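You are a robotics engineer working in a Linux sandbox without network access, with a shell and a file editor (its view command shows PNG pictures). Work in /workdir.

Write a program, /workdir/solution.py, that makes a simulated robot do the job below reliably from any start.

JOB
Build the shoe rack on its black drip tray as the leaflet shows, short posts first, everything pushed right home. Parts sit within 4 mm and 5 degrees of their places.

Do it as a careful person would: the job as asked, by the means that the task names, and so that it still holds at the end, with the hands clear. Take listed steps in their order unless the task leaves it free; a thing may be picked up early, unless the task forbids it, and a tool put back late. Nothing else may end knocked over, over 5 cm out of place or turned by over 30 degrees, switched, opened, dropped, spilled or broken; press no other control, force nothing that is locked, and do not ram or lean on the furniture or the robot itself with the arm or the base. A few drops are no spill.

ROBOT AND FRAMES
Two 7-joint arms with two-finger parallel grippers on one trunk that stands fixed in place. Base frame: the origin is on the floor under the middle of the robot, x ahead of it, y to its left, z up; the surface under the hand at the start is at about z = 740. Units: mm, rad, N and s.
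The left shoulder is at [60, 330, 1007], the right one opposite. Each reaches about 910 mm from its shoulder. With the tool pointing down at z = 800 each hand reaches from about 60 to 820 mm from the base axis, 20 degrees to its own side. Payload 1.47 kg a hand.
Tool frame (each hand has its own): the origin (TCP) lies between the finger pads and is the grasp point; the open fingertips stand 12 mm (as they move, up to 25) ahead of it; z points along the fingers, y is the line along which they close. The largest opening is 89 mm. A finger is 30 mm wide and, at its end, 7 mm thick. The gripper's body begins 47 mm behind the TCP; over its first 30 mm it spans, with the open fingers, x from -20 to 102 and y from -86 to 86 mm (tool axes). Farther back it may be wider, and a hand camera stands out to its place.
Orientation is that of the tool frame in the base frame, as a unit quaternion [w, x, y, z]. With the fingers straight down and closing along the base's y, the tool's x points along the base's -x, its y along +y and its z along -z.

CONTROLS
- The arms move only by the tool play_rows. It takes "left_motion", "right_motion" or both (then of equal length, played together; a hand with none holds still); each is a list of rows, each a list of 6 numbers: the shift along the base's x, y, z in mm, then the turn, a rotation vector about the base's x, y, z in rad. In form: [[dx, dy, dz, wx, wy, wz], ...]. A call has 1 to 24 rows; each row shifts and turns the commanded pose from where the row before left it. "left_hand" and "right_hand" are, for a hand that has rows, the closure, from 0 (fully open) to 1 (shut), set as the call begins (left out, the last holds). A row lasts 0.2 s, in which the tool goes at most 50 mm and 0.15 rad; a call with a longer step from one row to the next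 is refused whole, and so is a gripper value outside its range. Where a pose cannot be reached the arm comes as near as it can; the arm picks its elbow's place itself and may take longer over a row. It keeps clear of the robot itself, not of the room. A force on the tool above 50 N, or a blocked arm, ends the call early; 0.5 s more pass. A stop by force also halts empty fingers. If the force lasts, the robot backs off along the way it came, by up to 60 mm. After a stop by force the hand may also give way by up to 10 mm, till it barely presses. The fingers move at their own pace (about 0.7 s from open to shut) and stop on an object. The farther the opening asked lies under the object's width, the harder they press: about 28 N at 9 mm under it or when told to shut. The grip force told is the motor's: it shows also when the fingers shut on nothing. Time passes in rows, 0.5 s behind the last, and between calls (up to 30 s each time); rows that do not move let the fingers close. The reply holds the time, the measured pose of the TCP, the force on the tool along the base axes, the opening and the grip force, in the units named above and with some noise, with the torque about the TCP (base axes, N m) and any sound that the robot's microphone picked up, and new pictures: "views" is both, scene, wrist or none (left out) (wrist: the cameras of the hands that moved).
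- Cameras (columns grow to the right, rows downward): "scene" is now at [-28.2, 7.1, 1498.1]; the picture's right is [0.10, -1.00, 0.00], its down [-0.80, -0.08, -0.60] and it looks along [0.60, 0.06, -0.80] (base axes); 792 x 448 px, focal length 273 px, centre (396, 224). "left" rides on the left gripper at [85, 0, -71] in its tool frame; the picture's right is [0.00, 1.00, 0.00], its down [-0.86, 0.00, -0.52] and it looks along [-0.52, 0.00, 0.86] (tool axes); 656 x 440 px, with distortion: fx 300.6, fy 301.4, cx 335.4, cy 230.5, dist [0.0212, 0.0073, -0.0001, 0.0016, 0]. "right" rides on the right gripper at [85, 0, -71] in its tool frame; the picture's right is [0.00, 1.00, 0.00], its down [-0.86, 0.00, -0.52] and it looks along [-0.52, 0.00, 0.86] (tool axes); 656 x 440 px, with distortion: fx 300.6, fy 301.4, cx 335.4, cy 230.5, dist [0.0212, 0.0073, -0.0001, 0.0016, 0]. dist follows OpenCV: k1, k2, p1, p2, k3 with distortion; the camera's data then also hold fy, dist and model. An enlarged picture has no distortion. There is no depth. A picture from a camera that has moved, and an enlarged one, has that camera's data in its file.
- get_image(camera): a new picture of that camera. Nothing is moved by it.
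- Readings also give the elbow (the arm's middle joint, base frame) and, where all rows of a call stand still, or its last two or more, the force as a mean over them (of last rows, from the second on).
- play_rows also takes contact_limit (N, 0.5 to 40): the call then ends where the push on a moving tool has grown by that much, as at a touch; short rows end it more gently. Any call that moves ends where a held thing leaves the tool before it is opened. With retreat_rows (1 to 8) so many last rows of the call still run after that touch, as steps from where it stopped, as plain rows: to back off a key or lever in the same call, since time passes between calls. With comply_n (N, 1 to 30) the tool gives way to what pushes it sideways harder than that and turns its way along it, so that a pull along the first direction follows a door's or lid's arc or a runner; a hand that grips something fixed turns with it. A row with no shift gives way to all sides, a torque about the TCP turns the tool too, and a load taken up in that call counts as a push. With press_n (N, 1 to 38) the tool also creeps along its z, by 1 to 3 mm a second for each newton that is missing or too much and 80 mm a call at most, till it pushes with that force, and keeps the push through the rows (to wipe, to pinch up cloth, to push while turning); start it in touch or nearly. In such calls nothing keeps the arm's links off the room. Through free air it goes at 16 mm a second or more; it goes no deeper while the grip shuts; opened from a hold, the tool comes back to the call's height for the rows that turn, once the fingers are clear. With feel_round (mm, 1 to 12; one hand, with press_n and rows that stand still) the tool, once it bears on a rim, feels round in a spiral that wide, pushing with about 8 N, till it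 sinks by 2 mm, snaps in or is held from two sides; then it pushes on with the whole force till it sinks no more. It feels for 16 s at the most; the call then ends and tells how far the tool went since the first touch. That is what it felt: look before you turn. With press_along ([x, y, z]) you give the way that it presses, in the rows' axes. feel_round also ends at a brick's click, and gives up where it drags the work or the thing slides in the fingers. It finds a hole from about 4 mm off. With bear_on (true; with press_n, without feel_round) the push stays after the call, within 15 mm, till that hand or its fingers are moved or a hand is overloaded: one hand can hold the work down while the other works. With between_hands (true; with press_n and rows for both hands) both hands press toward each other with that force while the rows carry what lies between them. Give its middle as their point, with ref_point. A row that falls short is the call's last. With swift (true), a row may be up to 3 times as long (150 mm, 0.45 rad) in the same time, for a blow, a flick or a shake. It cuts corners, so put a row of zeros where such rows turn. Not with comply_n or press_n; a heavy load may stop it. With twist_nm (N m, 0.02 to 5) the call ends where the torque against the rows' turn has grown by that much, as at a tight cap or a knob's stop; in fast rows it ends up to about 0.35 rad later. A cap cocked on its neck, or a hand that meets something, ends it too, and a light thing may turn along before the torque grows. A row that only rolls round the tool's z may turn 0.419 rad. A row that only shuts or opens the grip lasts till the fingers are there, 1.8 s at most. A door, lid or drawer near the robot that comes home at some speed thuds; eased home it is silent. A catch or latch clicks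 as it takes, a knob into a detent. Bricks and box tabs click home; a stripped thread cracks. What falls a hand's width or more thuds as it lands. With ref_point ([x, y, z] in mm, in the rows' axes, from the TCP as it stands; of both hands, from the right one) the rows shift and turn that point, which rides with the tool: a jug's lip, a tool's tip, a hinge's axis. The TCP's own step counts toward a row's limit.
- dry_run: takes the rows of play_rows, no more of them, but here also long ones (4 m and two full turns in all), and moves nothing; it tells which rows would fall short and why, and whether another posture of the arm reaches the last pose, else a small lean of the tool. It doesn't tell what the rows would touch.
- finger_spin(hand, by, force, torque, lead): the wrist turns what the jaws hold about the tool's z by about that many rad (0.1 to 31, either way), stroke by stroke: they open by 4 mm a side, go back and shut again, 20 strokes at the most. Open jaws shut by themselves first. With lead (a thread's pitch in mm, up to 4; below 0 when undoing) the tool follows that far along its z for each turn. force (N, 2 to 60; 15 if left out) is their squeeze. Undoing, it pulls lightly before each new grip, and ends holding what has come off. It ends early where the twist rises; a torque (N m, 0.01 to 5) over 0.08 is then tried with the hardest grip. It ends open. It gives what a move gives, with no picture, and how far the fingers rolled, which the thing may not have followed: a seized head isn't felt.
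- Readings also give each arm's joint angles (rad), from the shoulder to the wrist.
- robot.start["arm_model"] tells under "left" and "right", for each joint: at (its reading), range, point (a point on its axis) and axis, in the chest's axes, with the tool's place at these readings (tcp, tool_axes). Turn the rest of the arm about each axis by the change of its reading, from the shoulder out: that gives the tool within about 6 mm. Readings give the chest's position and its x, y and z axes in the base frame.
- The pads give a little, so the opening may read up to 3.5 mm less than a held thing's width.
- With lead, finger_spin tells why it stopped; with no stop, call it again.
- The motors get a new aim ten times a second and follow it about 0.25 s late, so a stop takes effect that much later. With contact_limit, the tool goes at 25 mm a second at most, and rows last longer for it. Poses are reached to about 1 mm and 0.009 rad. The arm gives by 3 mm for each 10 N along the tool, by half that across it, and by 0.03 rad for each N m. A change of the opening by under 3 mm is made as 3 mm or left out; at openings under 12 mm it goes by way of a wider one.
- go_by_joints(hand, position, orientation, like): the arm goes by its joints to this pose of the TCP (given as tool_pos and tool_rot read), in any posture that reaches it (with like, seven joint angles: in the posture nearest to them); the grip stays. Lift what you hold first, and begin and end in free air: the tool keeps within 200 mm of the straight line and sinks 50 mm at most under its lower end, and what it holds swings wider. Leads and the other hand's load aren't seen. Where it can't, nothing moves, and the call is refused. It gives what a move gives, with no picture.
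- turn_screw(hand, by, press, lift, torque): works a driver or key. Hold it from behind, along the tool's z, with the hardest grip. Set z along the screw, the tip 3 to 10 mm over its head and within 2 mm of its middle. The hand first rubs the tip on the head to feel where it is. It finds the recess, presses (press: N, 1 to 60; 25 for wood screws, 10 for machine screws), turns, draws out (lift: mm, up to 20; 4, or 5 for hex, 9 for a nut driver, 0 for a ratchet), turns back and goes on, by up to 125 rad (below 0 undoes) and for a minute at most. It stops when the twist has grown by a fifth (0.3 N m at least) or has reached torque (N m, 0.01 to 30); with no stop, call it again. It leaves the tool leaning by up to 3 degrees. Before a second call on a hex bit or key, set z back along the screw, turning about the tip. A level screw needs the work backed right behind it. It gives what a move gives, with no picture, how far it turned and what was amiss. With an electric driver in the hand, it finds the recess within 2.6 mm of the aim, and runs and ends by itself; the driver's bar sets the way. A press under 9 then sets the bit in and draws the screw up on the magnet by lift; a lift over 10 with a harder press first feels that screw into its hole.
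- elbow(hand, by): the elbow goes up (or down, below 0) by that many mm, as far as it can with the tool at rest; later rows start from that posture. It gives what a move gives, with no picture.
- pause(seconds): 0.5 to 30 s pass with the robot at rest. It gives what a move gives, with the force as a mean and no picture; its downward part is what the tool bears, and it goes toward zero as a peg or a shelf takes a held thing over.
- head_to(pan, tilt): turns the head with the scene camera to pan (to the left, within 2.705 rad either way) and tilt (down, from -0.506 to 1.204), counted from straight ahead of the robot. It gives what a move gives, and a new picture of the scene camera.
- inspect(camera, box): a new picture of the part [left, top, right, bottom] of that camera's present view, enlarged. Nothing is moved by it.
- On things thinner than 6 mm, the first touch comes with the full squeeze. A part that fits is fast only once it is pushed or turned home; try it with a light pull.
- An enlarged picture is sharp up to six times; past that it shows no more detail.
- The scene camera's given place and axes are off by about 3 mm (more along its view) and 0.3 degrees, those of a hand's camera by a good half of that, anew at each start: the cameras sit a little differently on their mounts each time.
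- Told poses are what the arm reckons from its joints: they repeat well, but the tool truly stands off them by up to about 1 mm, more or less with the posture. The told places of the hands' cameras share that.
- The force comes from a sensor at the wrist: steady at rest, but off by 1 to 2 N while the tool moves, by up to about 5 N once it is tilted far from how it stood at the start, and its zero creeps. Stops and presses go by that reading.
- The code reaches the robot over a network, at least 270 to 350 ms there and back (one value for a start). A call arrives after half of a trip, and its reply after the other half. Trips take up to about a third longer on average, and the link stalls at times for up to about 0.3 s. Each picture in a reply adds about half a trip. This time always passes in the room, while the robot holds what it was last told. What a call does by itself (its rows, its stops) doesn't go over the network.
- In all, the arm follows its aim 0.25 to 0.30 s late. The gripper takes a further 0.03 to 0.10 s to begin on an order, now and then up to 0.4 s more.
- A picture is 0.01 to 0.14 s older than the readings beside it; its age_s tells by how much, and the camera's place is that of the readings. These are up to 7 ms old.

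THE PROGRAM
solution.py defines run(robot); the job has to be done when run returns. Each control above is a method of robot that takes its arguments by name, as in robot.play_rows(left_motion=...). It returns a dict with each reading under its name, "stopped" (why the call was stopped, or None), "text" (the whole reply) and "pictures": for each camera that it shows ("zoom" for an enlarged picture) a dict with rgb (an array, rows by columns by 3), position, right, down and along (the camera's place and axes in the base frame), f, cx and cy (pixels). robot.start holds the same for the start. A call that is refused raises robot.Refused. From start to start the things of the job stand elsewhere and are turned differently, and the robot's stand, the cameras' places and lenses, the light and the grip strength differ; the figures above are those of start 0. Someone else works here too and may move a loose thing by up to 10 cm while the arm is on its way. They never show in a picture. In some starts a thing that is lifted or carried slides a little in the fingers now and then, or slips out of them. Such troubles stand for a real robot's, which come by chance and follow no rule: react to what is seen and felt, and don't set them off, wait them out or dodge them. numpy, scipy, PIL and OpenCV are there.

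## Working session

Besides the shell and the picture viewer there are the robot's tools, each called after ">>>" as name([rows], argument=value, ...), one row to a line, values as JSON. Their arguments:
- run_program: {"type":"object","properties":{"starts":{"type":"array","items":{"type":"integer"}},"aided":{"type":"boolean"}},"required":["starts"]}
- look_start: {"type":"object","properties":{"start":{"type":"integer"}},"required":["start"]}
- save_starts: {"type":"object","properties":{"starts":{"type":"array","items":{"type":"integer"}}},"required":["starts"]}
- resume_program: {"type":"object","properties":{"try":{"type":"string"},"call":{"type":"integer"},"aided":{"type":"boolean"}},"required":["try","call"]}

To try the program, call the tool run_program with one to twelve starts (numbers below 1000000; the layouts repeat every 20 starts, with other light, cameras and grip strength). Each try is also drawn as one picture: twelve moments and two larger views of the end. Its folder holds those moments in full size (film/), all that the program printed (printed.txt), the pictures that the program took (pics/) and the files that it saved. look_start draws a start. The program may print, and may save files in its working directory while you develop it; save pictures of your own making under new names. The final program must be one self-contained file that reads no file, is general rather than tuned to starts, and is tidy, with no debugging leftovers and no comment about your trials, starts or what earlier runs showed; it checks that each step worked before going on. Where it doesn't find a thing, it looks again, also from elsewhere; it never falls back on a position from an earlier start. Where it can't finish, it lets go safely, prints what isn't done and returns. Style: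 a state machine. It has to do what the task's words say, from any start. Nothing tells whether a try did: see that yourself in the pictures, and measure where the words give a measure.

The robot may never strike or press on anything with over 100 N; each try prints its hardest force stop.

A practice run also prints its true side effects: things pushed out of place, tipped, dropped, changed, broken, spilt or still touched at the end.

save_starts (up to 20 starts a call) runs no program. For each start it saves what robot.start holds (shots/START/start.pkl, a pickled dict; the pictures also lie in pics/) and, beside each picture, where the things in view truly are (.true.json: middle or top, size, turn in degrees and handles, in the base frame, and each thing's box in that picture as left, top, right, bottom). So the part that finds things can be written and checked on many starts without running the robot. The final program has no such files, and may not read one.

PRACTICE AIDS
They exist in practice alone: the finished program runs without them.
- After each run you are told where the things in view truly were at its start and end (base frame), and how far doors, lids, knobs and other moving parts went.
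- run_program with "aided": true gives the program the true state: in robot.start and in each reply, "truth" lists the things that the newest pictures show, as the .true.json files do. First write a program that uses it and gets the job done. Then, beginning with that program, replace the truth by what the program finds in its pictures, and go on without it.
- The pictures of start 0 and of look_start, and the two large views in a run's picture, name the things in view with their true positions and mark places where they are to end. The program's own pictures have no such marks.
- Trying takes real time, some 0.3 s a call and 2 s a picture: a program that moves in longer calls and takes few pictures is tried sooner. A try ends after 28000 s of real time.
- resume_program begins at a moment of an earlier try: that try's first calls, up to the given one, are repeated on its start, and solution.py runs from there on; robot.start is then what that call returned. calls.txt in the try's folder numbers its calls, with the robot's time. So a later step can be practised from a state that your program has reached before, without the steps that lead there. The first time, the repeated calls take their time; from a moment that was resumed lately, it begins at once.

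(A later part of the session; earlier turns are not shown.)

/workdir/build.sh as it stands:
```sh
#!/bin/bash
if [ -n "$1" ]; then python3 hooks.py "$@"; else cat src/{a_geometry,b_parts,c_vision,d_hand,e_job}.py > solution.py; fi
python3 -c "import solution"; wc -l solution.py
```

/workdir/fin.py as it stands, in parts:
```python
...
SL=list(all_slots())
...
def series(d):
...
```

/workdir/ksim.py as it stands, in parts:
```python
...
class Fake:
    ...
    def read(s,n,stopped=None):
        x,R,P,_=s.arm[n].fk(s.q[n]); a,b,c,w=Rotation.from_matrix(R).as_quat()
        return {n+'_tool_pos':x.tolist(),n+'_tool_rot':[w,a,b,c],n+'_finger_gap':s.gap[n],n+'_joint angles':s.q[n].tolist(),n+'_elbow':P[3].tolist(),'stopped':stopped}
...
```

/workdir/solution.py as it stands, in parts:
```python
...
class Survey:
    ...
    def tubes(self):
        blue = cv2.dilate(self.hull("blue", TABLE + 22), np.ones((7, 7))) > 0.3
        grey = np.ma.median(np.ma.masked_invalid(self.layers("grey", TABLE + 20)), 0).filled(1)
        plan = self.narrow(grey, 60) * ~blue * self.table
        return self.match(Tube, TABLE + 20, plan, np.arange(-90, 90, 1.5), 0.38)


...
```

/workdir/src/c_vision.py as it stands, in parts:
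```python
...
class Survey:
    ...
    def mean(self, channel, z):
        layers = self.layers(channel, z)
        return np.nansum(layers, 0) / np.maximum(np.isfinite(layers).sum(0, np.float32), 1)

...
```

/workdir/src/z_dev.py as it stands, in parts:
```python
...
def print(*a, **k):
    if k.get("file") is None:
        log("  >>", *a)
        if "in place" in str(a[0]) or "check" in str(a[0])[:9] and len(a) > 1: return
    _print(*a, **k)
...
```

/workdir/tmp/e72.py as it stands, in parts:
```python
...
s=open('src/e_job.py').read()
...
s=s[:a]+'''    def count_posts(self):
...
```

View /workdir/tmp/f2.png

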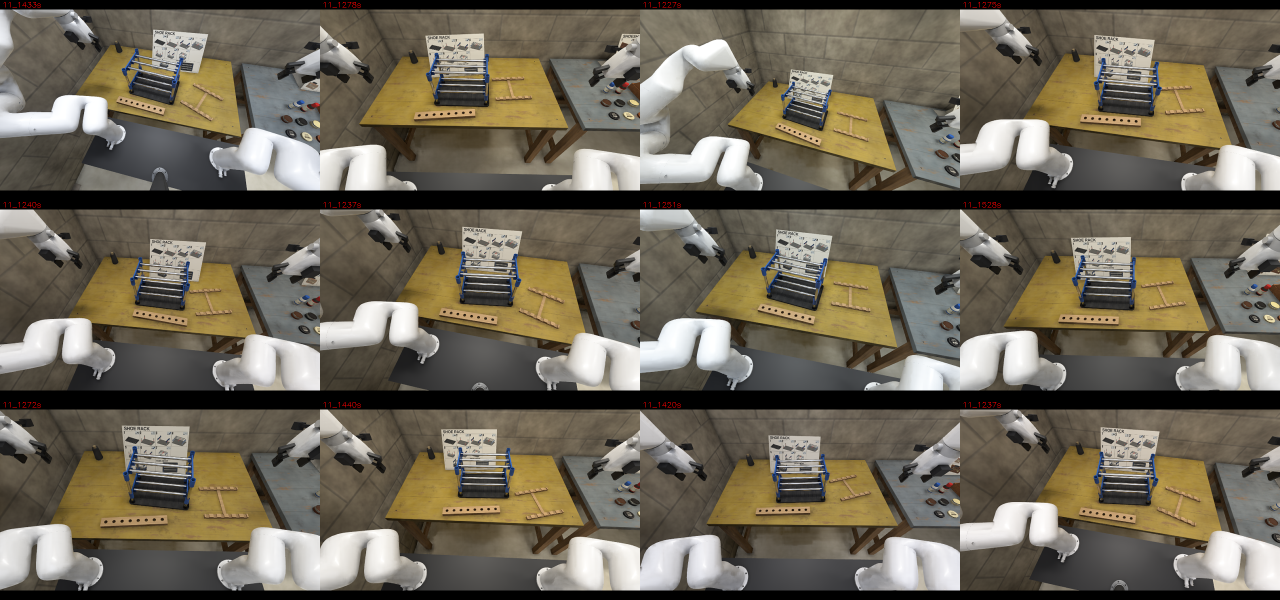

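View /workdir/tmp/g2.png

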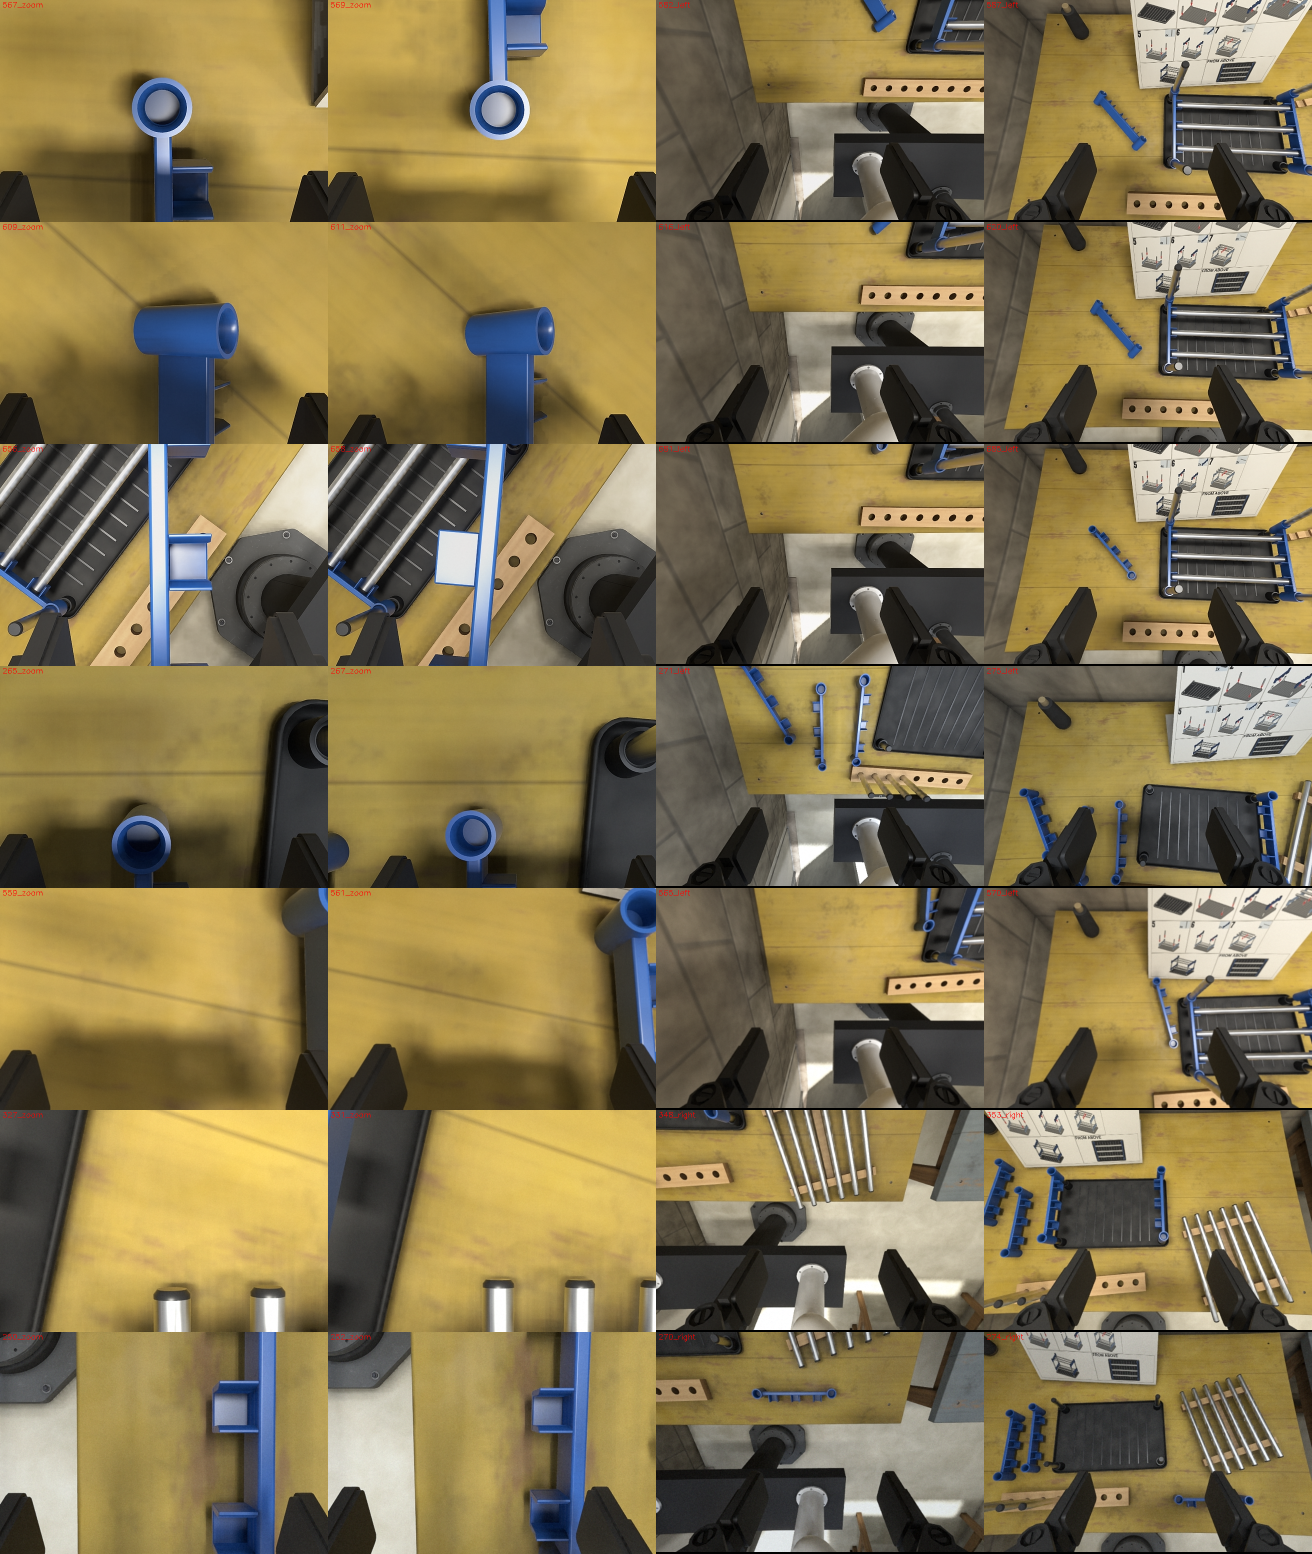

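```bash
cd /workdir; f=$(ls shots/0/pics/*scene*true.json | head -1); head -c 500 $f; echo; cat fin.py; cat resume.py; cat hooks.py; tail -3 runs/042_start2007/calls.txt
```

```text
{"time_s": 0.0, "things": [{"name": "rack drip tray", "centre": [579.0, 95.0, 754.0], "size": [365.0, 240.0, 28.0], "yaw": -92.0, "tilt": 0, "foot_top_z": [740.0, 768.0], "box": [331, 181, 442, 246]}, {"name": "short post", "centre": [371.0, 180.0, 775.0], "size": [16.0, 16.0, 70.0], "yaw": -91.0, "tilt": 0, "foot_top_z": [740.0, 810.0], "box": [349, 249, 357, 261]}, {"name": "short post", "centre": [370.0, 135.0, 775.0], "size": [16.0, 16.0, 70.0], "yaw": -91.0, "tilt": 0, "foot_top_z": [740.0,
# last known true pose of each built part relative to its nominal place in the tray's frame
import pickle,sys,numpy as np
exec(''.join(open(f'src/{n}.py').read() for n in('a_geometry','b_parts')))
SL=list(all_slots())
def rel(truth,tray):
    o={}
    for t in truth:
        c=np.array(t['centre'],float)
        if 'rail' in t['name']: c-=yawed((4.5,0,0),t['yaw'])
        p=yawed(c-tray.middle,-tray.yaw)
        for s in SL:
            if s.kind.name==t['name'] and np.abs(p-s.place).max()<25: o[s.label]=(p-s.place,t.get('tilt'),wrap(2*(t['yaw']-tray.yaw-90))/2)
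    return o
def series(d):
    T=pickle.load(open(d+'/trace.pkl','rb')); tray=None
    for t in T:
        tr=t['truth'] or []
        for x in tr:
            if 'tray' in x['name']:
                ps=[q for q in tr if q['name']=='short post']
                tray=Tray([*x['centre'][:2],740],x['yaw']+90)
        if tray: yield t,rel(tr,tray)
if __name__=='__main__':
  for d in sys.argv[1:]:
    last={}
    for t,o in series(d): last.update(o)
    print(d,' '.join(f"{''.join(w[0] for w in s.label.split())}:{last[s.label][0][0]:.0f},{last[s.label][0][1]:.0f},{last[s.label][0][2]:.0f}/{last[s.label][1] if s.kind is not Tube else ''}" for s in SL if s.label in last).replace('-0','0'))
# usage: resume.py RUN CALL STATE  -> appends the snapshot to solution.py (build with z_dev first)
import sys,pickle
S=pickle.load(open(f'runs/{sys.argv[1]}/snaps.pkl','rb'))
k=(int(sys.argv[2]),sys.argv[3])
open('solution.py','a').write(f"\nRESUME = {(k[0],k[1],S[k])!r}\n")
# dev only: the sources with the attributes that the logging and the offline tests read
def source(names):
    s=''.join(open(f'src/{n}.py').read() for n in names)
    for a,b in (("        if votes.max() < 0.5:\n","        self.score = votes.max()\n        if votes.max() < 0.5:\n"),
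                ("            best[beside(self.GRID","            thing.score = best.max()\n            best[beside(self.GRID"),
                ("        if np.abs(fit.fun).max()","        self.fit = fit\n        if np.abs(fit.fun).max()"),
                ("    def run(self):\n        state = State.SURVEY\n","    def run(self, state=State.SURVEY):\n")):
        s=s.replace(a,b)
    return s
ALL=('a_geometry','b_parts','c_vision','d_hand','e_job')
if __name__=='__main__':
    import sys; open('solution.py','w').write(source(ALL+tuple(sys.argv[1:])))
649 1223.2 s inspect
650 1225.6 s play_rows
651 1226.8 s go_by_joints
```

```bash
cd /workdir; cat src/z_dev.py | head -70; python3 - <<'EOF'
import glob,sys
sys.argv=['x']
exec(open('fin.py').read().split("if __name__")[0])
for d in sorted(glob.glob('runs/027_*')+glob.glob('runs/029_*')):
    last={}
    for t,o in series(d): last.update(o)
    print(d[5:],' '.join(f"{''.join(w[0] for w in s.label.split())}:{last[s.label][0][0]:.1f},{last[s.label][0][1]:.1f}" for s in SL[13:] if s.label in last))
EOF
```

```text
# ======================================================================= dev logging
import pickle, traceback, time
LOG = open("log.txt", "w")
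def log(*a):
    print(*a, file=LOG, flush=True)
TRUTH = {}
CLOCK = [0.0]
def r1(v): return np.round(np.array(v, float), 1).tolist()
_call = Hand.call
def call(self, control, **a):
    try: r = _call(self, control, **a)
    except Trouble as e:
        if "refused" not in str(e): NCALL[0] += 1
        raise
    CLOCK[0] = r.get("clock", CLOCK[0])
    for t in r.get("truth", None) or []:
        TRUTH[t["name"]] = t
    TRUTH["_last"] = r.get("truth", None) or []
    NCALL[0] += 1
    NPIC[0] += len(r.get("pictures") or {})
    TRACE.append(dict(n=NCALL[0], control=control, hand=self.name, clock=CLOCK[0], pose=self.pose, gap=self.opening, load=self.load is not None, state=STATE[0], truth=r.get("truth"),
                      joints=self.reading[self.name + "_joint angles"], elbow=self.reading[self.name + "_elbow"], force=r.get(self.name + "_force"), grip=r.get(self.name + "_gripper_force")))
    odd = [l for l in r.get("text", "").split("\n") if l and not l.startswith(("left_", "right_", "clock", "chest", "head", "stopped in")) and "joints allow" not in l]
    if odd and control not in ("inspect", "get_image"): log(f"    #{NCALL[0]} TEXT", *[l[:200] for l in odd], self.reading[self.name + "_joint angles"])
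    if control == "elbow": log(f"    #{NCALL[0]} elbow {a['by']:.0f}: {TRACE[-2]['elbow']} -> {TRACE[-1]['elbow']} moved {r1(TRACE[-1]['pose'] - TRACE[-2]['pose'])} {CLOCK[0] - TRACE[-2]['clock']:.1f}s")
    if r.get("stopped") or {"contact_limit", "press_n"} & a.keys():
        opts = {k: v for k, v in a.items() if "motion" not in k and k != "press_along"}
        log(f"    #{NCALL[0]} {control} {opts} -> z {self.pose[2]:.1f} xy {r1(self.pose[:2])} F {r.get(self.name+'_force')} T {r.get(self.name+'_torque')} gap {self.opening} stop={r.get('stopped')}", f"rows {len(a.get(self.name + '_motion', []))}")
    return r
NCALL = [0]; NPIC = [0]; TRACE = []; STATE = ['']
Hand.call = call
_sight = Hand.sight
def sight(self, mark, work, solids, *a, **k):
    eye, point = _sight(self, mark, work, solids, *a, **k)
    d = eye - point
    log(f"    #{NCALL[0]} sight {r1(point)} off {r1((point - mark.point)[:2])} slant {np.round(d[:2] / d[2], 2).tolist()} h {d[2]:.0f} score {SCORE[0]:.2f} tilt {self.pose[4]:.0f} pic {NPIC[0]}")
    return eye, point
Hand.sight = sight
SCORE = [0]
_find = Picture.find
def find(self, mark, search, **k):
    p = _find(self, mark, search, **k)
    SCORE[0] = self.score
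    if p is None: log(f"    #{NCALL[0]} not found {r1(mark.point)} score {self.score:.2f}")
    return p
Picture.find = find
def near_truth(thing):
    c = [t for t in TRUTH.get("_last", []) if thing.name.split()[-1] in t["name"]]
    if not c: return None
    t = min(c, key=lambda t: np.linalg.norm(np.array(t["centre"]) - thing.middle))
    return t["name"], r1(np.array(t["centre"]) - thing.middle), t.get("yaw"), {k: v for k, v in t.items() if k in ("tilt", "lean")}
import io, zlib, base64
ROBOT = [None]
SNAPS = {}
def freeze(o, memo):
    if o is ROBOT[0]: return ("robot",)
    if id(o) in memo: return ("ref", memo[id(o)])
    if isinstance(o, type): return ("cls", o.__name__)
    if o is RING or o is CAP or o is TUBE_END: return ("cls", "RING" if o is RING else "CAP" if o is CAP else "TUBE_END")
    if isinstance(o, tuple) and hasattr(o, "_fields"): return ("nt", type(o).__name__, [freeze(x, memo) for x in o])
    if isinstance(o, (list, tuple)): return (type(o).__name__, [freeze(x, memo) for x in o])
    if isinstance(o, dict): return (type(o).__name__ if type(o) is Counter else "dict", [(freeze(k, memo), freeze(v, memo)) for k, v in o.items() if k not in ("pictures", "truth", "arm_model")])
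    if type(o).__module__ == Thing.__module__ and hasattr(o, "__dict__") and not isinstance(o, enum.Enum):
        memo[id(o)] = n = len(memo)
        d = {k: v for k, v in vars(o).items() if k not in ("views", "fit")}
        if isinstance(o, Picture): d["rgb"] = o.rgb[:, :, :0]
        if isinstance(o, Survey): d["free"] = np.minimum(o.free, 60).astype(np.uint8) // 4 * 4
        return ("obj", n, type(o).__name__, {k: freeze(v, memo) for k, v in d.items()})
027_start600 urr:-0.6,-0.6 ulr:-0.3,-2.4 umt:-0.9,-2.0 unt:-1.0,-2.1
027_start602 urr:-1.6,1.8 ulr:0.4,1.1
027_start606 urr:1.0,1.5 ulr:0.0,0.5 uft:0.0,0.0
027_start607 urr:-0.8,0.6 ulr:0.9,-0.6 umt:0.0,0.0 unt:0.5,1.8
027_start608 urr:1.8,-0.5 ulr:-0.7,-1.5 umt:1.0,-1.0 unt:1.0,-1.0
027_start609 urr:-0.2,1.1 ulr:0.2,-0.1 uft:-0.8,-0.9 umt:-0.1,1.0 unt:-0.2,0.8
027_start611 urr:-3.2,-0.5 ulr:0.1,-1.3 uft:-2.0,-1.0 unt:-1.1,0.2
027_start612 urr:-1.1,0.3 ulr:1.2,-0.3 uft:0.1,-0.1
027_start615 urr:1.1,0.5 ulr:0.0,-0.5 umt:0.0,-1.0 unt:1.0,-1.0
027_start616 urr:-0.4,1.4 ulr:1.5,0.5 uft:0.1,0.9 umt:0.1,2.0 unt:0.1,3.1
027_start617 urr:-1.1,-1.5 ulr:1.8,-1.6 uft:1.3,-1.5 umt:0.9,-1.1
027_start619 urr:-0.9,-0.9 ulr:1.2,-2.2 uft:-0.6,-1.4 unt:-0.1,-1.5
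029_start1001 urr:0.8,1.4 ulr:-1.0,0.5 uft:-0.7,1.2 umt:-0.2,2.0 unt:0.5,0.8
029_start1004 urr:0.3,0.5 ulr:1.7,-0.5 uft:1.0,-1.1 umt:1.0,1.0 unt:1.0,1.0
029_start1014 urr:2.3,-0.6 ulr:-1.0,-2.3 uft:1.1,-0.8 unt:0.0,-2.1
```

```bash
cd /workdir && python3 - <<'EOF'
import glob,sys
sys.argv=['x']
exec(open('fin.py').read().split("if __name__")[0])
for d in ('runs/027_start616','runs/027_start600','runs/029_start1014'):
    S=list(series(d))
    k=max(i for i,(t,o) in enumerate(S) if t['state']=='aim')
    print(d)
    prev=None
    for t,o in S[k:]:
        row=' '.join(f"{''.join(w[0] for w in s.label.split())}:{o[s.label][0][1]:.1f}" for s in SL[11:] if s.label in o)
        if t['state']=='seat' or row!=prev and t['state']=='check':
            print(' ',t['n'],t['state'],t['hand'][0],np.round(t['pose'][:3],1),'gap',t['gap'],'F',t['force'],row)
        prev=row
EOF
```

```text
runs/027_start616
  630 seat r [ 524.1   86.5 1040.1] gap 15.6 F [-0.5, 0.8, -0.5] nrlp:1.3 nllp:1.5 urr:1.4 ulr:0.5 uft:-0.1 umt:1.0
  631 seat r [ 524.6   86.8 1009.7] gap 15.6 F [-0.7, 1.0, -0.5] nrlp:1.3 nllp:1.5 urr:1.4 ulr:-0.5 uft:-0.1 umt:1.0 unt:-1.9
  632 seat r [ 523.8   93.6 1009.7] gap 15.6 F [0.1, 0.7, -0.7] nrlp:2.3 nllp:2.5 urr:3.4 ulr:2.6 uft:1.9 umt:3.0 unt:4.1
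  633 seat r [524.5  92.9 994.5] gap 15.6 F [-0.5, 0.8, 0.1] nrlp:2.3 nllp:3.5 urr:3.4 ulr:2.6 uft:1.9 umt:3.0 unt:5.1
  634 seat r [524.4  92.9 997.5] gap 15.6 F [-0.4, 1.0, -0.5] nrlp:2.3 nllp:3.5 urr:3.4 ulr:2.6 uft:1.9 umt:3.0 unt:5.1
  635 seat r [524.3  90.6 997. ] gap 15.6 F [-0.5, 0.9, -0.3] nrlp:1.3 nllp:2.5 urr:1.5 ulr:0.6 uft:-0.1 umt:1.0 unt:3.1
  636 seat r [524.5  90.8 994.3] gap 15.6 F [-0.5, 1.0, 0.2] nrlp:1.3 nllp:2.5 urr:1.4 ulr:0.6 uft:0.9 umt:2.0 unt:3.1
  637 seat r [524.3  90.6 994.2] gap 15.6 F [-0.6, 0.8, 4.6] nrlp:1.3 nllp:2.5 urr:1.5 ulr:0.6 uft:0.9 umt:2.0 unt:3.1
  638 seat r [524.4  90.6 994.2] gap 34.0 F [-0.6, 0.7, 0.4] nrlp:1.3 nllp:2.5 urr:1.4 ulr:0.5 uft:0.9 umt:2.0 unt:3.1
runs/027_start600
  779 seat r [ 518.    87.9 1038.7] gap 15.5 F [0.4, -0.5, -0.9] nrlp:-0.5 nllp:-2.3 urr:-0.6 ulr:-2.4 umt:-2.0
  780 seat r [ 517.9   88.  1009. ] gap 15.5 F [0.4, -1.1, -0.7] nrlp:-0.5 nllp:-2.3 urr:-0.6 ulr:-2.4 umt:-2.0 unt:-6.1
  781 seat r [ 518.8   95.3 1010.2] gap 15.5 F [0.3, -0.8, -0.9] nrlp:-0.5 nllp:-0.3 urr:0.4 ulr:-0.4 umt:-1.0 unt:0.9
  782 seat r [518.9  94.2 993.9] gap 15.5 F [0.0, -0.5, 0.1] nrlp:-0.5 nllp:-0.3 urr:1.4 ulr:-0.4 umt:0.0 unt:0.9
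  783 seat r [518.9  94.2 996.8] gap 15.5 F [0.2, -0.6, -1.0] nrlp:-0.5 nllp:-0.3 urr:0.4 ulr:-0.4 umt:0.0 unt:0.9
  784 seat r [518.3  90.9 997.1] gap 15.5 F [0.3, -0.6, -0.6] nrlp:-1.5 nllp:-1.3 urr:-0.6 ulr:-2.4 umt:-2.0 unt:-2.1
  785 seat r [518.2  90.9 993.8] gap 15.5 F [0.4, -0.6, 0.2] nrlp:-1.5 nllp:-1.3 urr:-0.6 ulr:-2.4 umt:-2.0 unt:-2.1
  786 seat r [518.2  90.9 993.7] gap 15.5 F [0.5, -0.6, 4.3] nrlp:-1.5 nllp:-1.3 urr:-0.6 ulr:-2.4 umt:-2.0 unt:-2.1
  787 seat r [518.1  90.8 993.8] gap 34.0 F [0.3, -0.5, 0.0] nrlp:-1.5 nllp:-1.3 urr:-0.6 ulr:-2.4 umt:-2.0 unt:-2.1
runs/029_start1014
  683 seat r [ 492.    55.9 1040.9] gap 15.6 F [-0.8, -0.1, -0.2] nrlp:-1.3 nllp:-2.0 urr:0.4 ulr:-2.3 uft:-0.8
  684 seat r [ 491.9   55.3 1008.4] gap 15.6 F [-1.1, -0.2, -0.2] nrlp:-1.2 nllp:-2.0 urr:0.4 ulr:-2.3 uft:-0.8 unt:1.9
  685 seat r [ 492.1   48.3 1009.2] gap 15.6 F [-1.0, 0.1, -0.3] nrlp:-3.2 nllp:-3.0 urr:-2.6 ulr:-3.3 uft:-1.8 unt:-5.1
  686 seat r [492.9  48.3 994.7] gap 15.6 F [-1.0, -0.2, 0.9] nrlp:-4.2 nllp:-3.9 urr:-3.6 ulr:-4.3 uft:-2.8 unt:-6.1
  687 seat r [494.   48.5 997.5] gap 15.6 F [-1.0, -0.3, -0.2] nrlp:-3.2 nllp:-3.9 urr:-3.5 ulr:-4.2 uft:-2.7 unt:-6.0
  688 seat r [492.3  52.3 997.5] gap 15.6 F [-1.1, 0.1, 0.0] nrlp:-2.3 nllp:-3.0 urr:-1.6 ulr:-2.3 uft:-0.8 unt:-2.1
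  689 seat r [492.1  52.3 994.7] gap 15.6 F [-0.8, 0.1, 1.3] nrlp:-2.3 nllp:-3.0 urr:-1.6 ulr:-2.3 uft:-0.8 unt:-2.1
  690 seat r [492.1  52.4 994.6] gap 15.6 F [-0.9, 0.2, 3.8] nrlp:-2.3 nllp:-2.0 urr:-1.6 ulr:-2.3 uft:-0.8 unt:-2.1
  691 seat r [492.   52.5 992.1] gap 34.1 F [-0.8, -0.1, 0.8] nrlp:-2.3 nllp:-2.0 urr:-0.6 ulr:-2.3 uft:-0.8 unt:-2.1
```

```bash
cd /workdir && sed -n '70,200p' src/z_dev.py | grep -v "^$" | tail -52 | cut -c1-260; grep -n "#6[0-4][0-9] " runs/027_start616/log.txt | tail -34 | cut -c1-190
```

```text
        return s
    setattr(Builder, name, g)
for _s in State:
    if _s is not State.DONE: wrap_state(_s.value)
_walls = Picture.cradle_walls
def cradle_walls(self, rail):
    v = _walls(self, rail); log(f"    #{NCALL[0]} walls {v:.2f}"); WALLS.append(round(float(v), 2)); return v
WALLS = []
Picture.cradle_walls = cradle_walls
_take = Hand.take_over
def take_over(self, other, part, width):
    log(f"    #{NCALL[0]} take_over {self.name}", r1(self.pose), near_truth(part), other.reading[other.name + "_force"])
    _take(self, other, part, width)
    log(f"    #{NCALL[0]} taken gap {self.opening}", near_truth(part), self.reading[self.name + "_force"], self.reading[self.name + "_torque"])
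Hand.take_over = take_over
_loc = Hand.locate
def locate(self, mark, *a):
    p = _loc(self, mark, *a); log("  >>    check", np.round(p - mark.point, 1)); return p
Hand.locate = locate
def wrap_insert(name):
    f = getattr(Builder, name)
    def g(self, place, spin, *a):
        pose = place.stance(self.move.hold, spin)
        log(" ", name, "at", r1(pose), "shift", r1(yawed(place.middle - self.move.goal.middle, -self.tray.yaw)[:2]), "yaw", round(wrap(place.yaw - self.move.goal.yaw), 1), "pinch", round(self.move.pinch, 1))
        ok = f(self, place, spin, *a)
        log("  height", round(self.move.hand.pose[2] - pose[2], 1), "pose off", r1(wrap(self.move.hand.pose - pose)))
        return ok
    setattr(Builder, name, g)
wrap_insert("set_down"); wrap_insert("lay_in")
_print = print
def print(*a, **k):
    if k.get("file") is None:
        log("  >>", *a)
        if "in place" in str(a[0]) or "check" in str(a[0])[:9] and len(a) > 1: return
    _print(*a, **k)
RESUME = None
def run(robot):
    ROBOT[0] = robot
    try:
        if RESUME is None:
            Builder(robot).run()
        else:
            NCALL[0], name, blob = RESUME
            B = thaw(pickle.loads(zlib.decompress(base64.b64decode(blob))), {})
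            for h in B.hands: h.bystanders = B.bystanders
            if not hasattr(B, "doubted"): B.doubted = []
            for h in B.hands: h.reading.update({k: v for k, v in robot.start.items() if k != "pictures"})
            B.run(State(name))
    except Exception:
        log(traceback.format_exc()); _print(traceback.format_exc()[-900:])
    dump()
    _print("clock", CLOCK[0], "calls", NCALL[0])
442:    #604 sight [589.0, -58.7, 974.0] off [-0.2, 0.8] slant [-0.0, -0.01] h 147 score 0.79 tilt 25 pic 143
444:    #606 sight [579.5, 250.2, 974.0] off [-0.2, -0.1] slant [0.02, 0.01] h 161 score 0.75 tilt 30 pic 144
451:    #610 sight [311.3, -176.1, 760.0] off [3.0, 0.1] slant [-0.02, 0.02] h 137 score 0.80 tilt 30 pic 145
452:    #613 sight [617.3, -132.4, 760.0] off [1.6, 3.4] slant [0.0, -0.01] h 162 score 0.79 tilt 30 pic 146
453:    #618 play_rows {'contact_limit': 6} -> z 780.4 xy [461.0, -155.1] F [-0.4, 0.9, 0.3] T [-0.11, -0.05, -0.05] gap 34.0 stop=None rows 4
456:    #623 sight [490.7, -67.4, 992.0] off [-0.7, 0.2] slant [-0.23, 0.04] h 157 score 0.71 tilt 25 pic 147
457:    #625 sight [686.5, -61.7, 992.0] off [-0.8, -0.2] slant [-0.23, 0.04] h 157 score 0.72 tilt 25 pic 148
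458:    #627 sight [481.6, 251.6, 992.0] off [-0.0, -0.7] slant [-0.24, 0.04] h 157 score 0.72 tilt 25 pic 149
459:    #629 sight [677.5, 257.5, 992.0] off [-0.0, -0.8] slant [-0.28, 0.05] h 155 score 0.66 tilt 30 pic 150
463:    #631 play_rows {'contact_limit': 2.5} -> z 1009.7 xy [524.6, 86.8] F [-0.7, 1.0, -0.5] T [-0.13, -0.11, -0.02] gap 15.6 stop=None rows 3
464:    #633 play_rows {'contact_limit': 2.5} -> z 994.5 xy [524.5, 92.9] F [-0.5, 0.8, 0.1] T [-0.02, -0.1, -0.04] gap 15.6 stop=stopped in row 3 (right hand): the force on the tool changed
466:    #636 play_rows {'contact_limit': 2.5} -> z 994.3 xy [524.5, 90.8] F [-0.5, 1.0, 0.2] T [-0.01, -0.08, -0.03] gap 15.6 stop=stopped in row 1 (right hand): the force on the tool change
467:    #637 play_rows {'press_n': 5} -> z 994.2 xy [524.3, 90.6] F [-0.6, 0.8, 4.6] T [-0.11, -0.1, -0.04] gap 15.6 stop=None rows 3
469:    #643 sight [528.1, -59.6, 974.0] off [-1.1, 1.8] slant [0.01, 0.01] h 161 score 0.82 tilt 30 pic 151
471:    #645 sight [518.9, 249.6, 974.0] off [-0.9, 1.1] slant [0.01, 0.0] h 162 score 0.78 tilt 30 pic 152
477:    #647 sight [490.9, -67.5, 992.0] off [-0.5, 0.0] slant [0.02, -0.0] h 141 score 0.78 tilt 30 pic 153
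478:    #649 sight [687.1, -61.2, 992.0] off [-0.2, 0.4] slant [0.02, 0.0] h 137 score 0.77 tilt 30 pic 154
```

```bash
cd /workdir && sed -n '453,476p' runs/027_start616/log.txt | grep -v "#6" | cut -c1-260; cat > tmp/tubes.py <<'EOF'
# per tube: axial offset as the check saw it, against the last true offsets
import glob,sys,re
args=sys.argv[1:]; sys.argv=['x']
exec(open('fin.py').read().split("if __name__")[0])
rows=[]
for d in args:
    S=list(series(d)); L=open(d+'/log.txt').read().split('\n')
    for i,l in enumerate(L):
        m=re.search(r'>> (\w+ \w+ tube): in place',l)
        if not m: continue
        ch=[np.array(re.findall(r'-?\d+\.?\d*',x.split('check')[1]),float) for x in L[i-4:i] if '>>    check' in x]
        n=int(re.findall(r'#(\d+)',' '.join(L[i-6:i]))[-1])
        tr=[o[m[1]][0][1] for t,o in S if n-7<=t['n']<=n+2 and m[1] in o]
        off=[x for x in L[i-16:i] if 'pose off' in x]
        if ch and tr: rows.append((d[5:],m[1],np.mean(ch,0)[1],tr[-1],len(ch)))
a=np.array([r[2:4] for r in rows])
for tier in('lower','upper'):
    b=a[[r[1].startswith(tier) for r in rows]]
    print(tier,len(b),'seen sd %.2f true mean %.2f sd %.2f  true-seen mean %.2f sd %.2f max %.1f'%(b[:,0].std(),b[:,1].mean(),b[:,1].std(),(b[:,1]-b[:,0]).mean(),(b[:,1]-b[:,0]).std(),np.abs(b[:,1]-b[:,0]).max()))
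for r in rows:
    if abs(r[3])>2.4 or abs(r[2])>2.2: print(r[0],r[1],'seen %.1f true %.1f n %d'%r[2:])
EOF
python3 tmp/tubes.py runs/027_* runs/029_* runs/022_* 2>&1 | tail -30
```

```text
  part was [464.3, -154.3, 760.0] 8.1 gap 15.6
  tray [584.5, 95.4, 740.0] 1.75 goal [524.5, 93.5, 974.0]
  lay_in at [524.3, 89.8, 994.0, 91.6, 25.0, 0.0] shift [-0.4, -0.3] yaw -0.1 pinch 0.8
  height 0.5 pose off [0.2, 3.1, 0.5, 0.1, 0.2, -0.3]
  >>    check [-1.1  1.8 -0. ]
  >>    check [-0.9  1.1  0. ]
  >> upper near tube: in place
  truth ('shelf tube', [0.5, 1.5, 0.0], 92.0, {'tilt': 11})
lower 25 seen sd 0.99 true mean 0.17 sd 0.99  true-seen mean 0.20 sd 0.53 max 1.1
upper 51 seen sd 1.48 true mean -0.21 sd 1.19  true-seen mean -0.18 sd 1.91 max 7.7
027_start609 upper middle tube seen -6.8 true 1.0 n 2
027_start616 upper near tube seen 1.5 true 3.1 n 2
029_start1004 upper middle tube seen -6.3 true 1.0 n 2
```

```bash
cd /workdir
./build.sh z_dev; grep -B5 "upper middle tube: in place" runs/027_start609/log.txt runs/029_start1004/log.txt | cut -c1-170
```

```text
1648 solution.py
runs/027_start609/log.txt-[1072s #588] check
runs/027_start609/log.txt-    #593 sight [632.9, -68.1, 974.0] off [-1.3, -13.3] slant [-0.03, 0.09] h 155 score 0.60 tilt 25 pic 140
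runs/027_start609/log.txt-  >>    check [ -1.3 -13.3  -0. ]
runs/027_start609/log.txt-    #595 sight [656.0, 254.3, 974.0] off [-0.0, -0.2] slant [-0.03, -0.01] h 160 score 0.78 tilt 30 pic 141
runs/027_start609/log.txt-  >>    check [-0.  -0.2 -0. ]
runs/027_start609/log.txt:  >> upper middle tube: in place
--
runs/029_start1004/log.txt-[1105s #594] check
runs/029_start1004/log.txt-    #599 sight [623.2, -102.4, 974.0] off [0.4, -13.1] slant [-0.03, 0.07] h 151 score 0.65 tilt 25 pic 143
runs/029_start1004/log.txt-  >>    check [  0.4 -13.1   0. ]
runs/029_start1004/log.txt-    #601 sight [618.1, 221.0, 974.0] off [-0.3, 0.4] slant [0.01, 0.01] h 157 score 0.81 tilt 30 pic 144
runs/029_start1004/log.txt-  >>    check [-0.3  0.4 -0. ]
runs/029_start1004/log.txt:  >> upper middle tube: in place
```

>>> run_program(starts=[2007,2018,2011,2019,2032], aided=true)

```text
start 2007: the program ran to its end; ended at 1889 s after 980 calls; force stops 0; side effects: none; picture: runs/043_start2007/film.png
truly, at the start (base frame, mm): rack drip tray middle [658.0, 167.0, 754.0], turned -96.0 degrees; short post middle [437.0, 159.0, 775.0], turned -98.0 degrees; short post middle [431.0, 115.0, 775.0], turned -98.0 degrees; short post middle [424.0, 71.0, 775.0], turned -98.0 degrees; short post middle [418.0, 27.0, 775.0], turned -98.0 degrees; side rail middle [625.0, 399.0, 762.0], turned -87.0 degrees; side rail middle [669.0, 462.0, 762.0], turned -89.0 degrees; shelf tube middle [658.0, -115.0, 760.0], turned -6.0 degrees; shelf tube middle [654.0, -158.0, 760.0], turned -6.0 degrees; shelf tube middle [650.0, -200.0, 760.0], turned -6.0 degrees; long post middle [463.0, 335.0, 815.0], turned -98.0 degrees; long post middle [456.0, 291.0, 815.0], turned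 -98.0 degrees; long post middle [450.0, 247.0, 815.0], turned -98.0 degrees; long post middle [443.0, 203.0, 815.0], turned -98.0 degrees; side rail middle [684.0, 566.0, 762.0], turned -79.0 degrees; side rail middle [502.0, 706.0, 762.0], turned 86.0 degrees
truly, at the end (base frame, mm): rack drip tray middle [658.0, 167.0, 754.0], turned -96.0 degrees; short post middle [577.0, 336.0, 779.0], turned 166.0 degrees; side rail middle [674.0, 319.0, 970.0], turned -96.0 degrees; side rail middle [642.0, 12.0, 816.0], turned 84.0 degrees; shelf tube middle [717.0, 159.0, 820.0], turned -96.0 degrees; shelf tube middle [599.0, 170.0, 974.0], turned 84.0 degrees; shelf tube middle [658.0, 165.0, 974.0], turned 84.0 degrees; long post middle [739.0, -3.0, 893.0], turned -50.0 degrees; long post middle [772.0, 314.0, 893.0], turned -29.0 degrees; long post middle [544.0, 16.0, 893.0], turned -75.0 degrees; long post middle [577.0, 334.0, 893.0], turned -74.0 degrees; side rail middle [674.0, 320.0, 816.0], turned -96.0 degrees; side rail middle [642.0, 11.0, 970.0], turned 85.0 degrees; shelf tube middle [717.0, 159.0, 974.0], turned 84.0 degrees; shelf tube middle [599.0, 172.0, 820.0], turned 84.0 degrees; shelf tube middle [658.0, 166.0, 820.0], turned 84.0 degrees
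aim: the part slipped out of the fingers
fetch: nothing is to be seen where expected at [632. 396. 784.]
stand_up: the part slipped out of the fingers
fetch: nothing is to be seen where expected at [633. 424. 784.]
fetch: the fingers did not close on the fallen side rail
fetch: nothing is to be seen where expected at [445. 376. 784.]
The rack is built.
clock 1888.7 calls 980

start 2018: the program ran to its end; ended at 1265 s after 668 calls; force stops 0; side effects: none; picture: runs/043_start2018/film.png
truly, at the start (base frame, mm): rack drip tray middle [610.0, 160.0, 754.0], turned -97.0 degrees; short post middle [405.0, 161.0, 775.0], turned -95.0 degrees; short post middle [401.0, 116.0, 775.0], turned -95.0 degrees; short post middle [397.0, 72.0, 775.0], turned -95.0 degrees; short post middle [393.0, 28.0, 775.0], turned -95.0 degrees; side rail middle [584.0, 403.0, 762.0], turned -87.0 degrees; side rail middle [582.0, 459.0, 762.0], turned -90.0 degrees; shelf tube middle [649.0, -119.0, 760.0], turned -3.0 degrees; shelf tube middle [647.0, -162.0, 760.0], turned -3.0 degrees; shelf tube middle [645.0, -205.0, 760.0], turned -3.0 degrees; long post middle [420.0, 338.0, 815.0], turned -95.0 degrees; long post middle [416.0, 294.0, 815.0], turned -95.0 degrees; long post middle [413.0, 249.0, 815.0], turned -95.0 degrees; long post middle [409.0, 205.0, 815.0], turned -95.0 degrees; side rail middle [690.0, 554.0, 762.0], turned -98.0 degrees; side rail middle [601.0, 654.0, 762.0], turned 78.0 degrees
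truly, at the end (base frame, mm): rack drip tray middle [610.0, 159.0, 754.0], turned -97.0 degrees; short post middle [533.0, 330.0, 779.0], turned 167.0 degrees; side rail middle [630.0, 312.0, 816.0], turned -97.0 degrees; side rail middle [590.0, 5.0, 816.0], turned 83.0 degrees; shelf tube middle [550.0, 165.0, 820.0], turned 83.0 degrees; shelf tube middle [669.0, 150.0, 974.0], turned 83.0 degrees; shelf tube middle [549.0, 163.0, 974.0], turned 83.0 degrees; long post middle [686.0, -13.0, 893.0], turned -57.0 degrees; long post middle [727.0, 304.0, 893.0], turned -27.0 degrees; long post middle [492.0, 11.0, 893.0], turned -74.0 degrees; long post middle [533.0, 329.0, 893.0], turned -42.0 degrees; side rail middle [629.0, 311.0, 970.0], turned -97.0 degrees; side rail middle [589.0, 3.0, 970.0], turned 83.0 degrees; shelf tube middle [609.0, 157.0, 974.0], turned 83.0 degrees; shelf tube middle [610.0, 158.0, 820.0], turned 83.0 degrees; shelf tube middle [669.0, 150.0, 820.0], turned 83.0 degrees
The rack is built.
clock 1265.0 calls 668

start 2011: the program ran to its end; ended at 1346 s after 670 calls; force stops 0; side effects: none; picture: runs/043_start2011/film.png
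truly, at the start (base frame, mm): rack drip tray middle [590.0, 40.0, 754.0], turned -88.0 degrees; short post middle [400.0, 95.0, 775.0], turned -85.0 degrees; short post middle [404.0, 50.0, 775.0], turned -85.0 degrees; short post middle [408.0, 6.0, 775.0], turned -85.0 degrees; short post middle [412.0, -38.0, 775.0], turned -85.0 degrees; side rail middle [600.0, 276.0, 762.0], turned -81.0 degrees; side rail middle [591.0, 346.0, 762.0], turned -90.0 degrees; shelf tube middle [580.0, -201.0, 760.0], turned -5.0 degrees; shelf tube middle [577.0, -243.0, 760.0], turned -5.0 degrees; shelf tube middle [573.0, -286.0, 760.0], turned -5.0 degrees; long post middle [384.0, 272.0, 815.0], turned -85.0 degrees; long post middle [388.0, 228.0, 815.0], turned -85.0 degrees; long post middle [392.0, 183.0, 815.0], turned -85.0 degrees; long post middle [396.0, 139.0, 815.0], turned -85.0 degrees; side rail middle [601.0, 449.0, 762.0], turned -82.0 degrees; side rail middle [676.0, 565.0, 762.0], turned -102.0 degrees
truly, at the end (base frame, mm): rack drip tray middle [591.0, 39.0, 754.0], turned -88.0 degrees; short post middle [487.0, 195.0, 779.0], turned 157.0 degrees; short post middle [499.0, -125.0, 779.0], turned -110.0 degrees; side rail middle [597.0, -117.0, 816.0], turned 92.0 degrees; side rail middle [597.0, -117.0, 970.0], turned 93.0 degrees; shelf tube middle [531.0, 35.0, 974.0], turned 92.0 degrees; shelf tube middle [591.0, 37.0, 974.0], turned 92.0 degrees; shelf tube middle [651.0, 41.0, 974.0], turned 92.0 degrees; long post middle [487.0, 194.0, 893.0], turned -38.0 degrees; long post middle [499.0, -126.0, 893.0], turned -68.0 degrees; long post middle [683.0, 202.0, 893.0], turned -37.0 degrees; long post middle [695.0, -117.0, 893.0],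 turned -128.0 degrees; side rail middle [585.0, 193.0, 816.0], turned -88.0 degrees; side rail middle [585.0, 193.0, 970.0], turned -88.0 degrees; shelf tube middle [531.0, 35.0, 820.0], turned 92.0 degrees; shelf tube middle [591.0, 38.0, 820.0], turned 92.0 degrees
The rack is built.
clock 1345.6 calls 670

start 2019: the program ran to its end; ended at 1348 s after 691 calls; force stops 0; side effects: none; picture: runs/043_start2019/film.png
truly, at the start (base frame, mm): rack drip tray middle [554.0, 10.0, 754.0], turned -77.0 degrees; short post middle [337.0, 58.0, 775.0], turned -90.0 degrees; short post middle [338.0, 13.0, 775.0], turned -90.0 degrees; short post middle [338.0, -31.0, 775.0], turned -90.0 degrees; short post middle [338.0, -76.0, 775.0], turned -90.0 degrees; side rail middle [594.0, 397.0, 762.0], turned -96.0 degrees; side rail middle [618.0, 488.0, 762.0], turned 103.0 degrees; shelf tube middle [421.0, -264.0, 760.0], turned 14.0 degrees; shelf tube middle [432.0, -306.0, 760.0], turned 14.0 degrees; shelf tube middle [442.0, -348.0, 760.0], turned 14.0 degrees; long post middle [337.0, 236.0, 815.0], turned -90.0 degrees; long post middle [337.0, 191.0, 815.0], turned -90.0 degrees; long post middle [337.0, 147.0, 815.0], turned -90.0 degrees; long post middle [337.0, 102.0, 815.0], turned -90.0 degrees; side rail middle [568.0, 257.0, 762.0], turned 88.0 degrees; side rail middle [352.0, 469.0, 762.0], turned -179.0 degrees
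truly, at the end (base frame, mm): rack drip tray middle [554.0, 10.0, 754.0], turned -77.0 degrees; short post middle [423.0, 145.0, 779.0], turned 146.0 degrees; short post middle [614.0, 188.0, 779.0], turned 174.0 degrees; short post middle [494.0, -167.0, 779.0], turned -108.0 degrees; side rail middle [520.0, 162.0, 816.0], turned -77.0 degrees; side rail middle [589.0, -141.0, 816.0], turned 103.0 degrees; shelf tube middle [496.0, -3.0, 820.0], turned 103.0 degrees; shelf tube middle [495.0, -1.0, 974.0], turned 103.0 degrees; shelf tube middle [554.0, 12.0, 974.0], turned 103.0 degrees; long post middle [423.0, 145.0, 893.0], turned -33.0 degrees; long post middle [494.0, -167.0, 893.0], turned -138.0 degrees; long post middle [685.0, -123.0, 893.0], turned -138.0 degrees; side rail middle [588.0, -140.0, 970.0], turned 103.0 degrees; side rail middle [519.0, 162.0, 970.0], turned -78.0 degrees; shelf tube middle [613.0, 24.0, 974.0], turned 103.0 degrees; shelf tube middle [554.0, 11.0, 820.0], turned 103.0 degrees
The rack is built.
clock 1348.3 calls 691

start 2032: the program ran to its end; ended at 1380 s after 719 calls; force stops 0; side effects: none; picture: runs/043_start2032/film.png
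truly, at the start (base frame, mm): rack drip tray middle [670.0, 11.0, 754.0], turned -87.0 degrees; short post middle [468.0, 104.0, 775.0], turned -88.0 degrees; short post middle [470.0, 60.0, 775.0], turned -88.0 degrees; short post middle [472.0, 15.0, 775.0], turned -88.0 degrees; short post middle [473.0, -29.0, 775.0], turned -88.0 degrees; side rail middle [655.0, 246.0, 762.0], turned -86.0 degrees; side rail middle [631.0, 314.0, 762.0], turned -88.0 degrees; shelf tube middle [676.0, -277.0, 760.0], turned 18.0 degrees; shelf tube middle [689.0, -318.0, 760.0], turned 18.0 degrees; shelf tube middle [702.0, -359.0, 760.0], turned 18.0 degrees; long post middle [461.0, 282.0, 815.0], turned -88.0 degrees; long post middle [462.0, 238.0, 815.0], turned -88.0 degrees; long post middle [464.0, 193.0, 815.0], turned -88.0 degrees; long post middle [466.0, 149.0, 815.0], turned -88.0 degrees; side rail middle [631.0, 385.0, 762.0], turned -87.0 degrees; side rail middle [556.0, 513.0, 762.0], turned -129.0 degrees
truly, at the end (base frame, mm): rack drip tray middle [670.0, 11.0, 754.0], turned -87.0 degrees; short post middle [580.0, -153.0, 779.0], turned -115.0 degrees; side rail middle [663.0, 166.0, 816.0], turned -87.0 degrees; side rail middle [678.0, -144.0, 970.0], turned 93.0 degrees; shelf tube middle [731.0, 13.0, 820.0], turned 93.0 degrees; shelf tube middle [670.0, 11.0, 820.0], turned 93.0 degrees; shelf tube middle [731.0, 13.0, 974.0], turned 93.0 degrees; long post middle [761.0, 175.0, 893.0], turned -41.0 degrees; long post middle [580.0, -154.0, 893.0], turned -85.0 degrees; long post middle [566.0, 166.0, 893.0], turned -84.0 degrees; long post middle [776.0, -144.0, 893.0], turned -130.0 degrees; side rail middle [678.0, -144.0, 816.0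], turned 93.0 degrees; side rail middle [664.0, 165.0, 970.0], turned -87.0 degrees; shelf tube middle [671.0, 11.0, 974.0], turned 92.0 degrees; shelf tube middle [611.0, 8.0, 974.0], turned 93.0 degrees; shelf tube middle [610.0, 8.0, 820.0], turned 93.0 degrees
The rack is built.
clock 1380.2 calls 719
```

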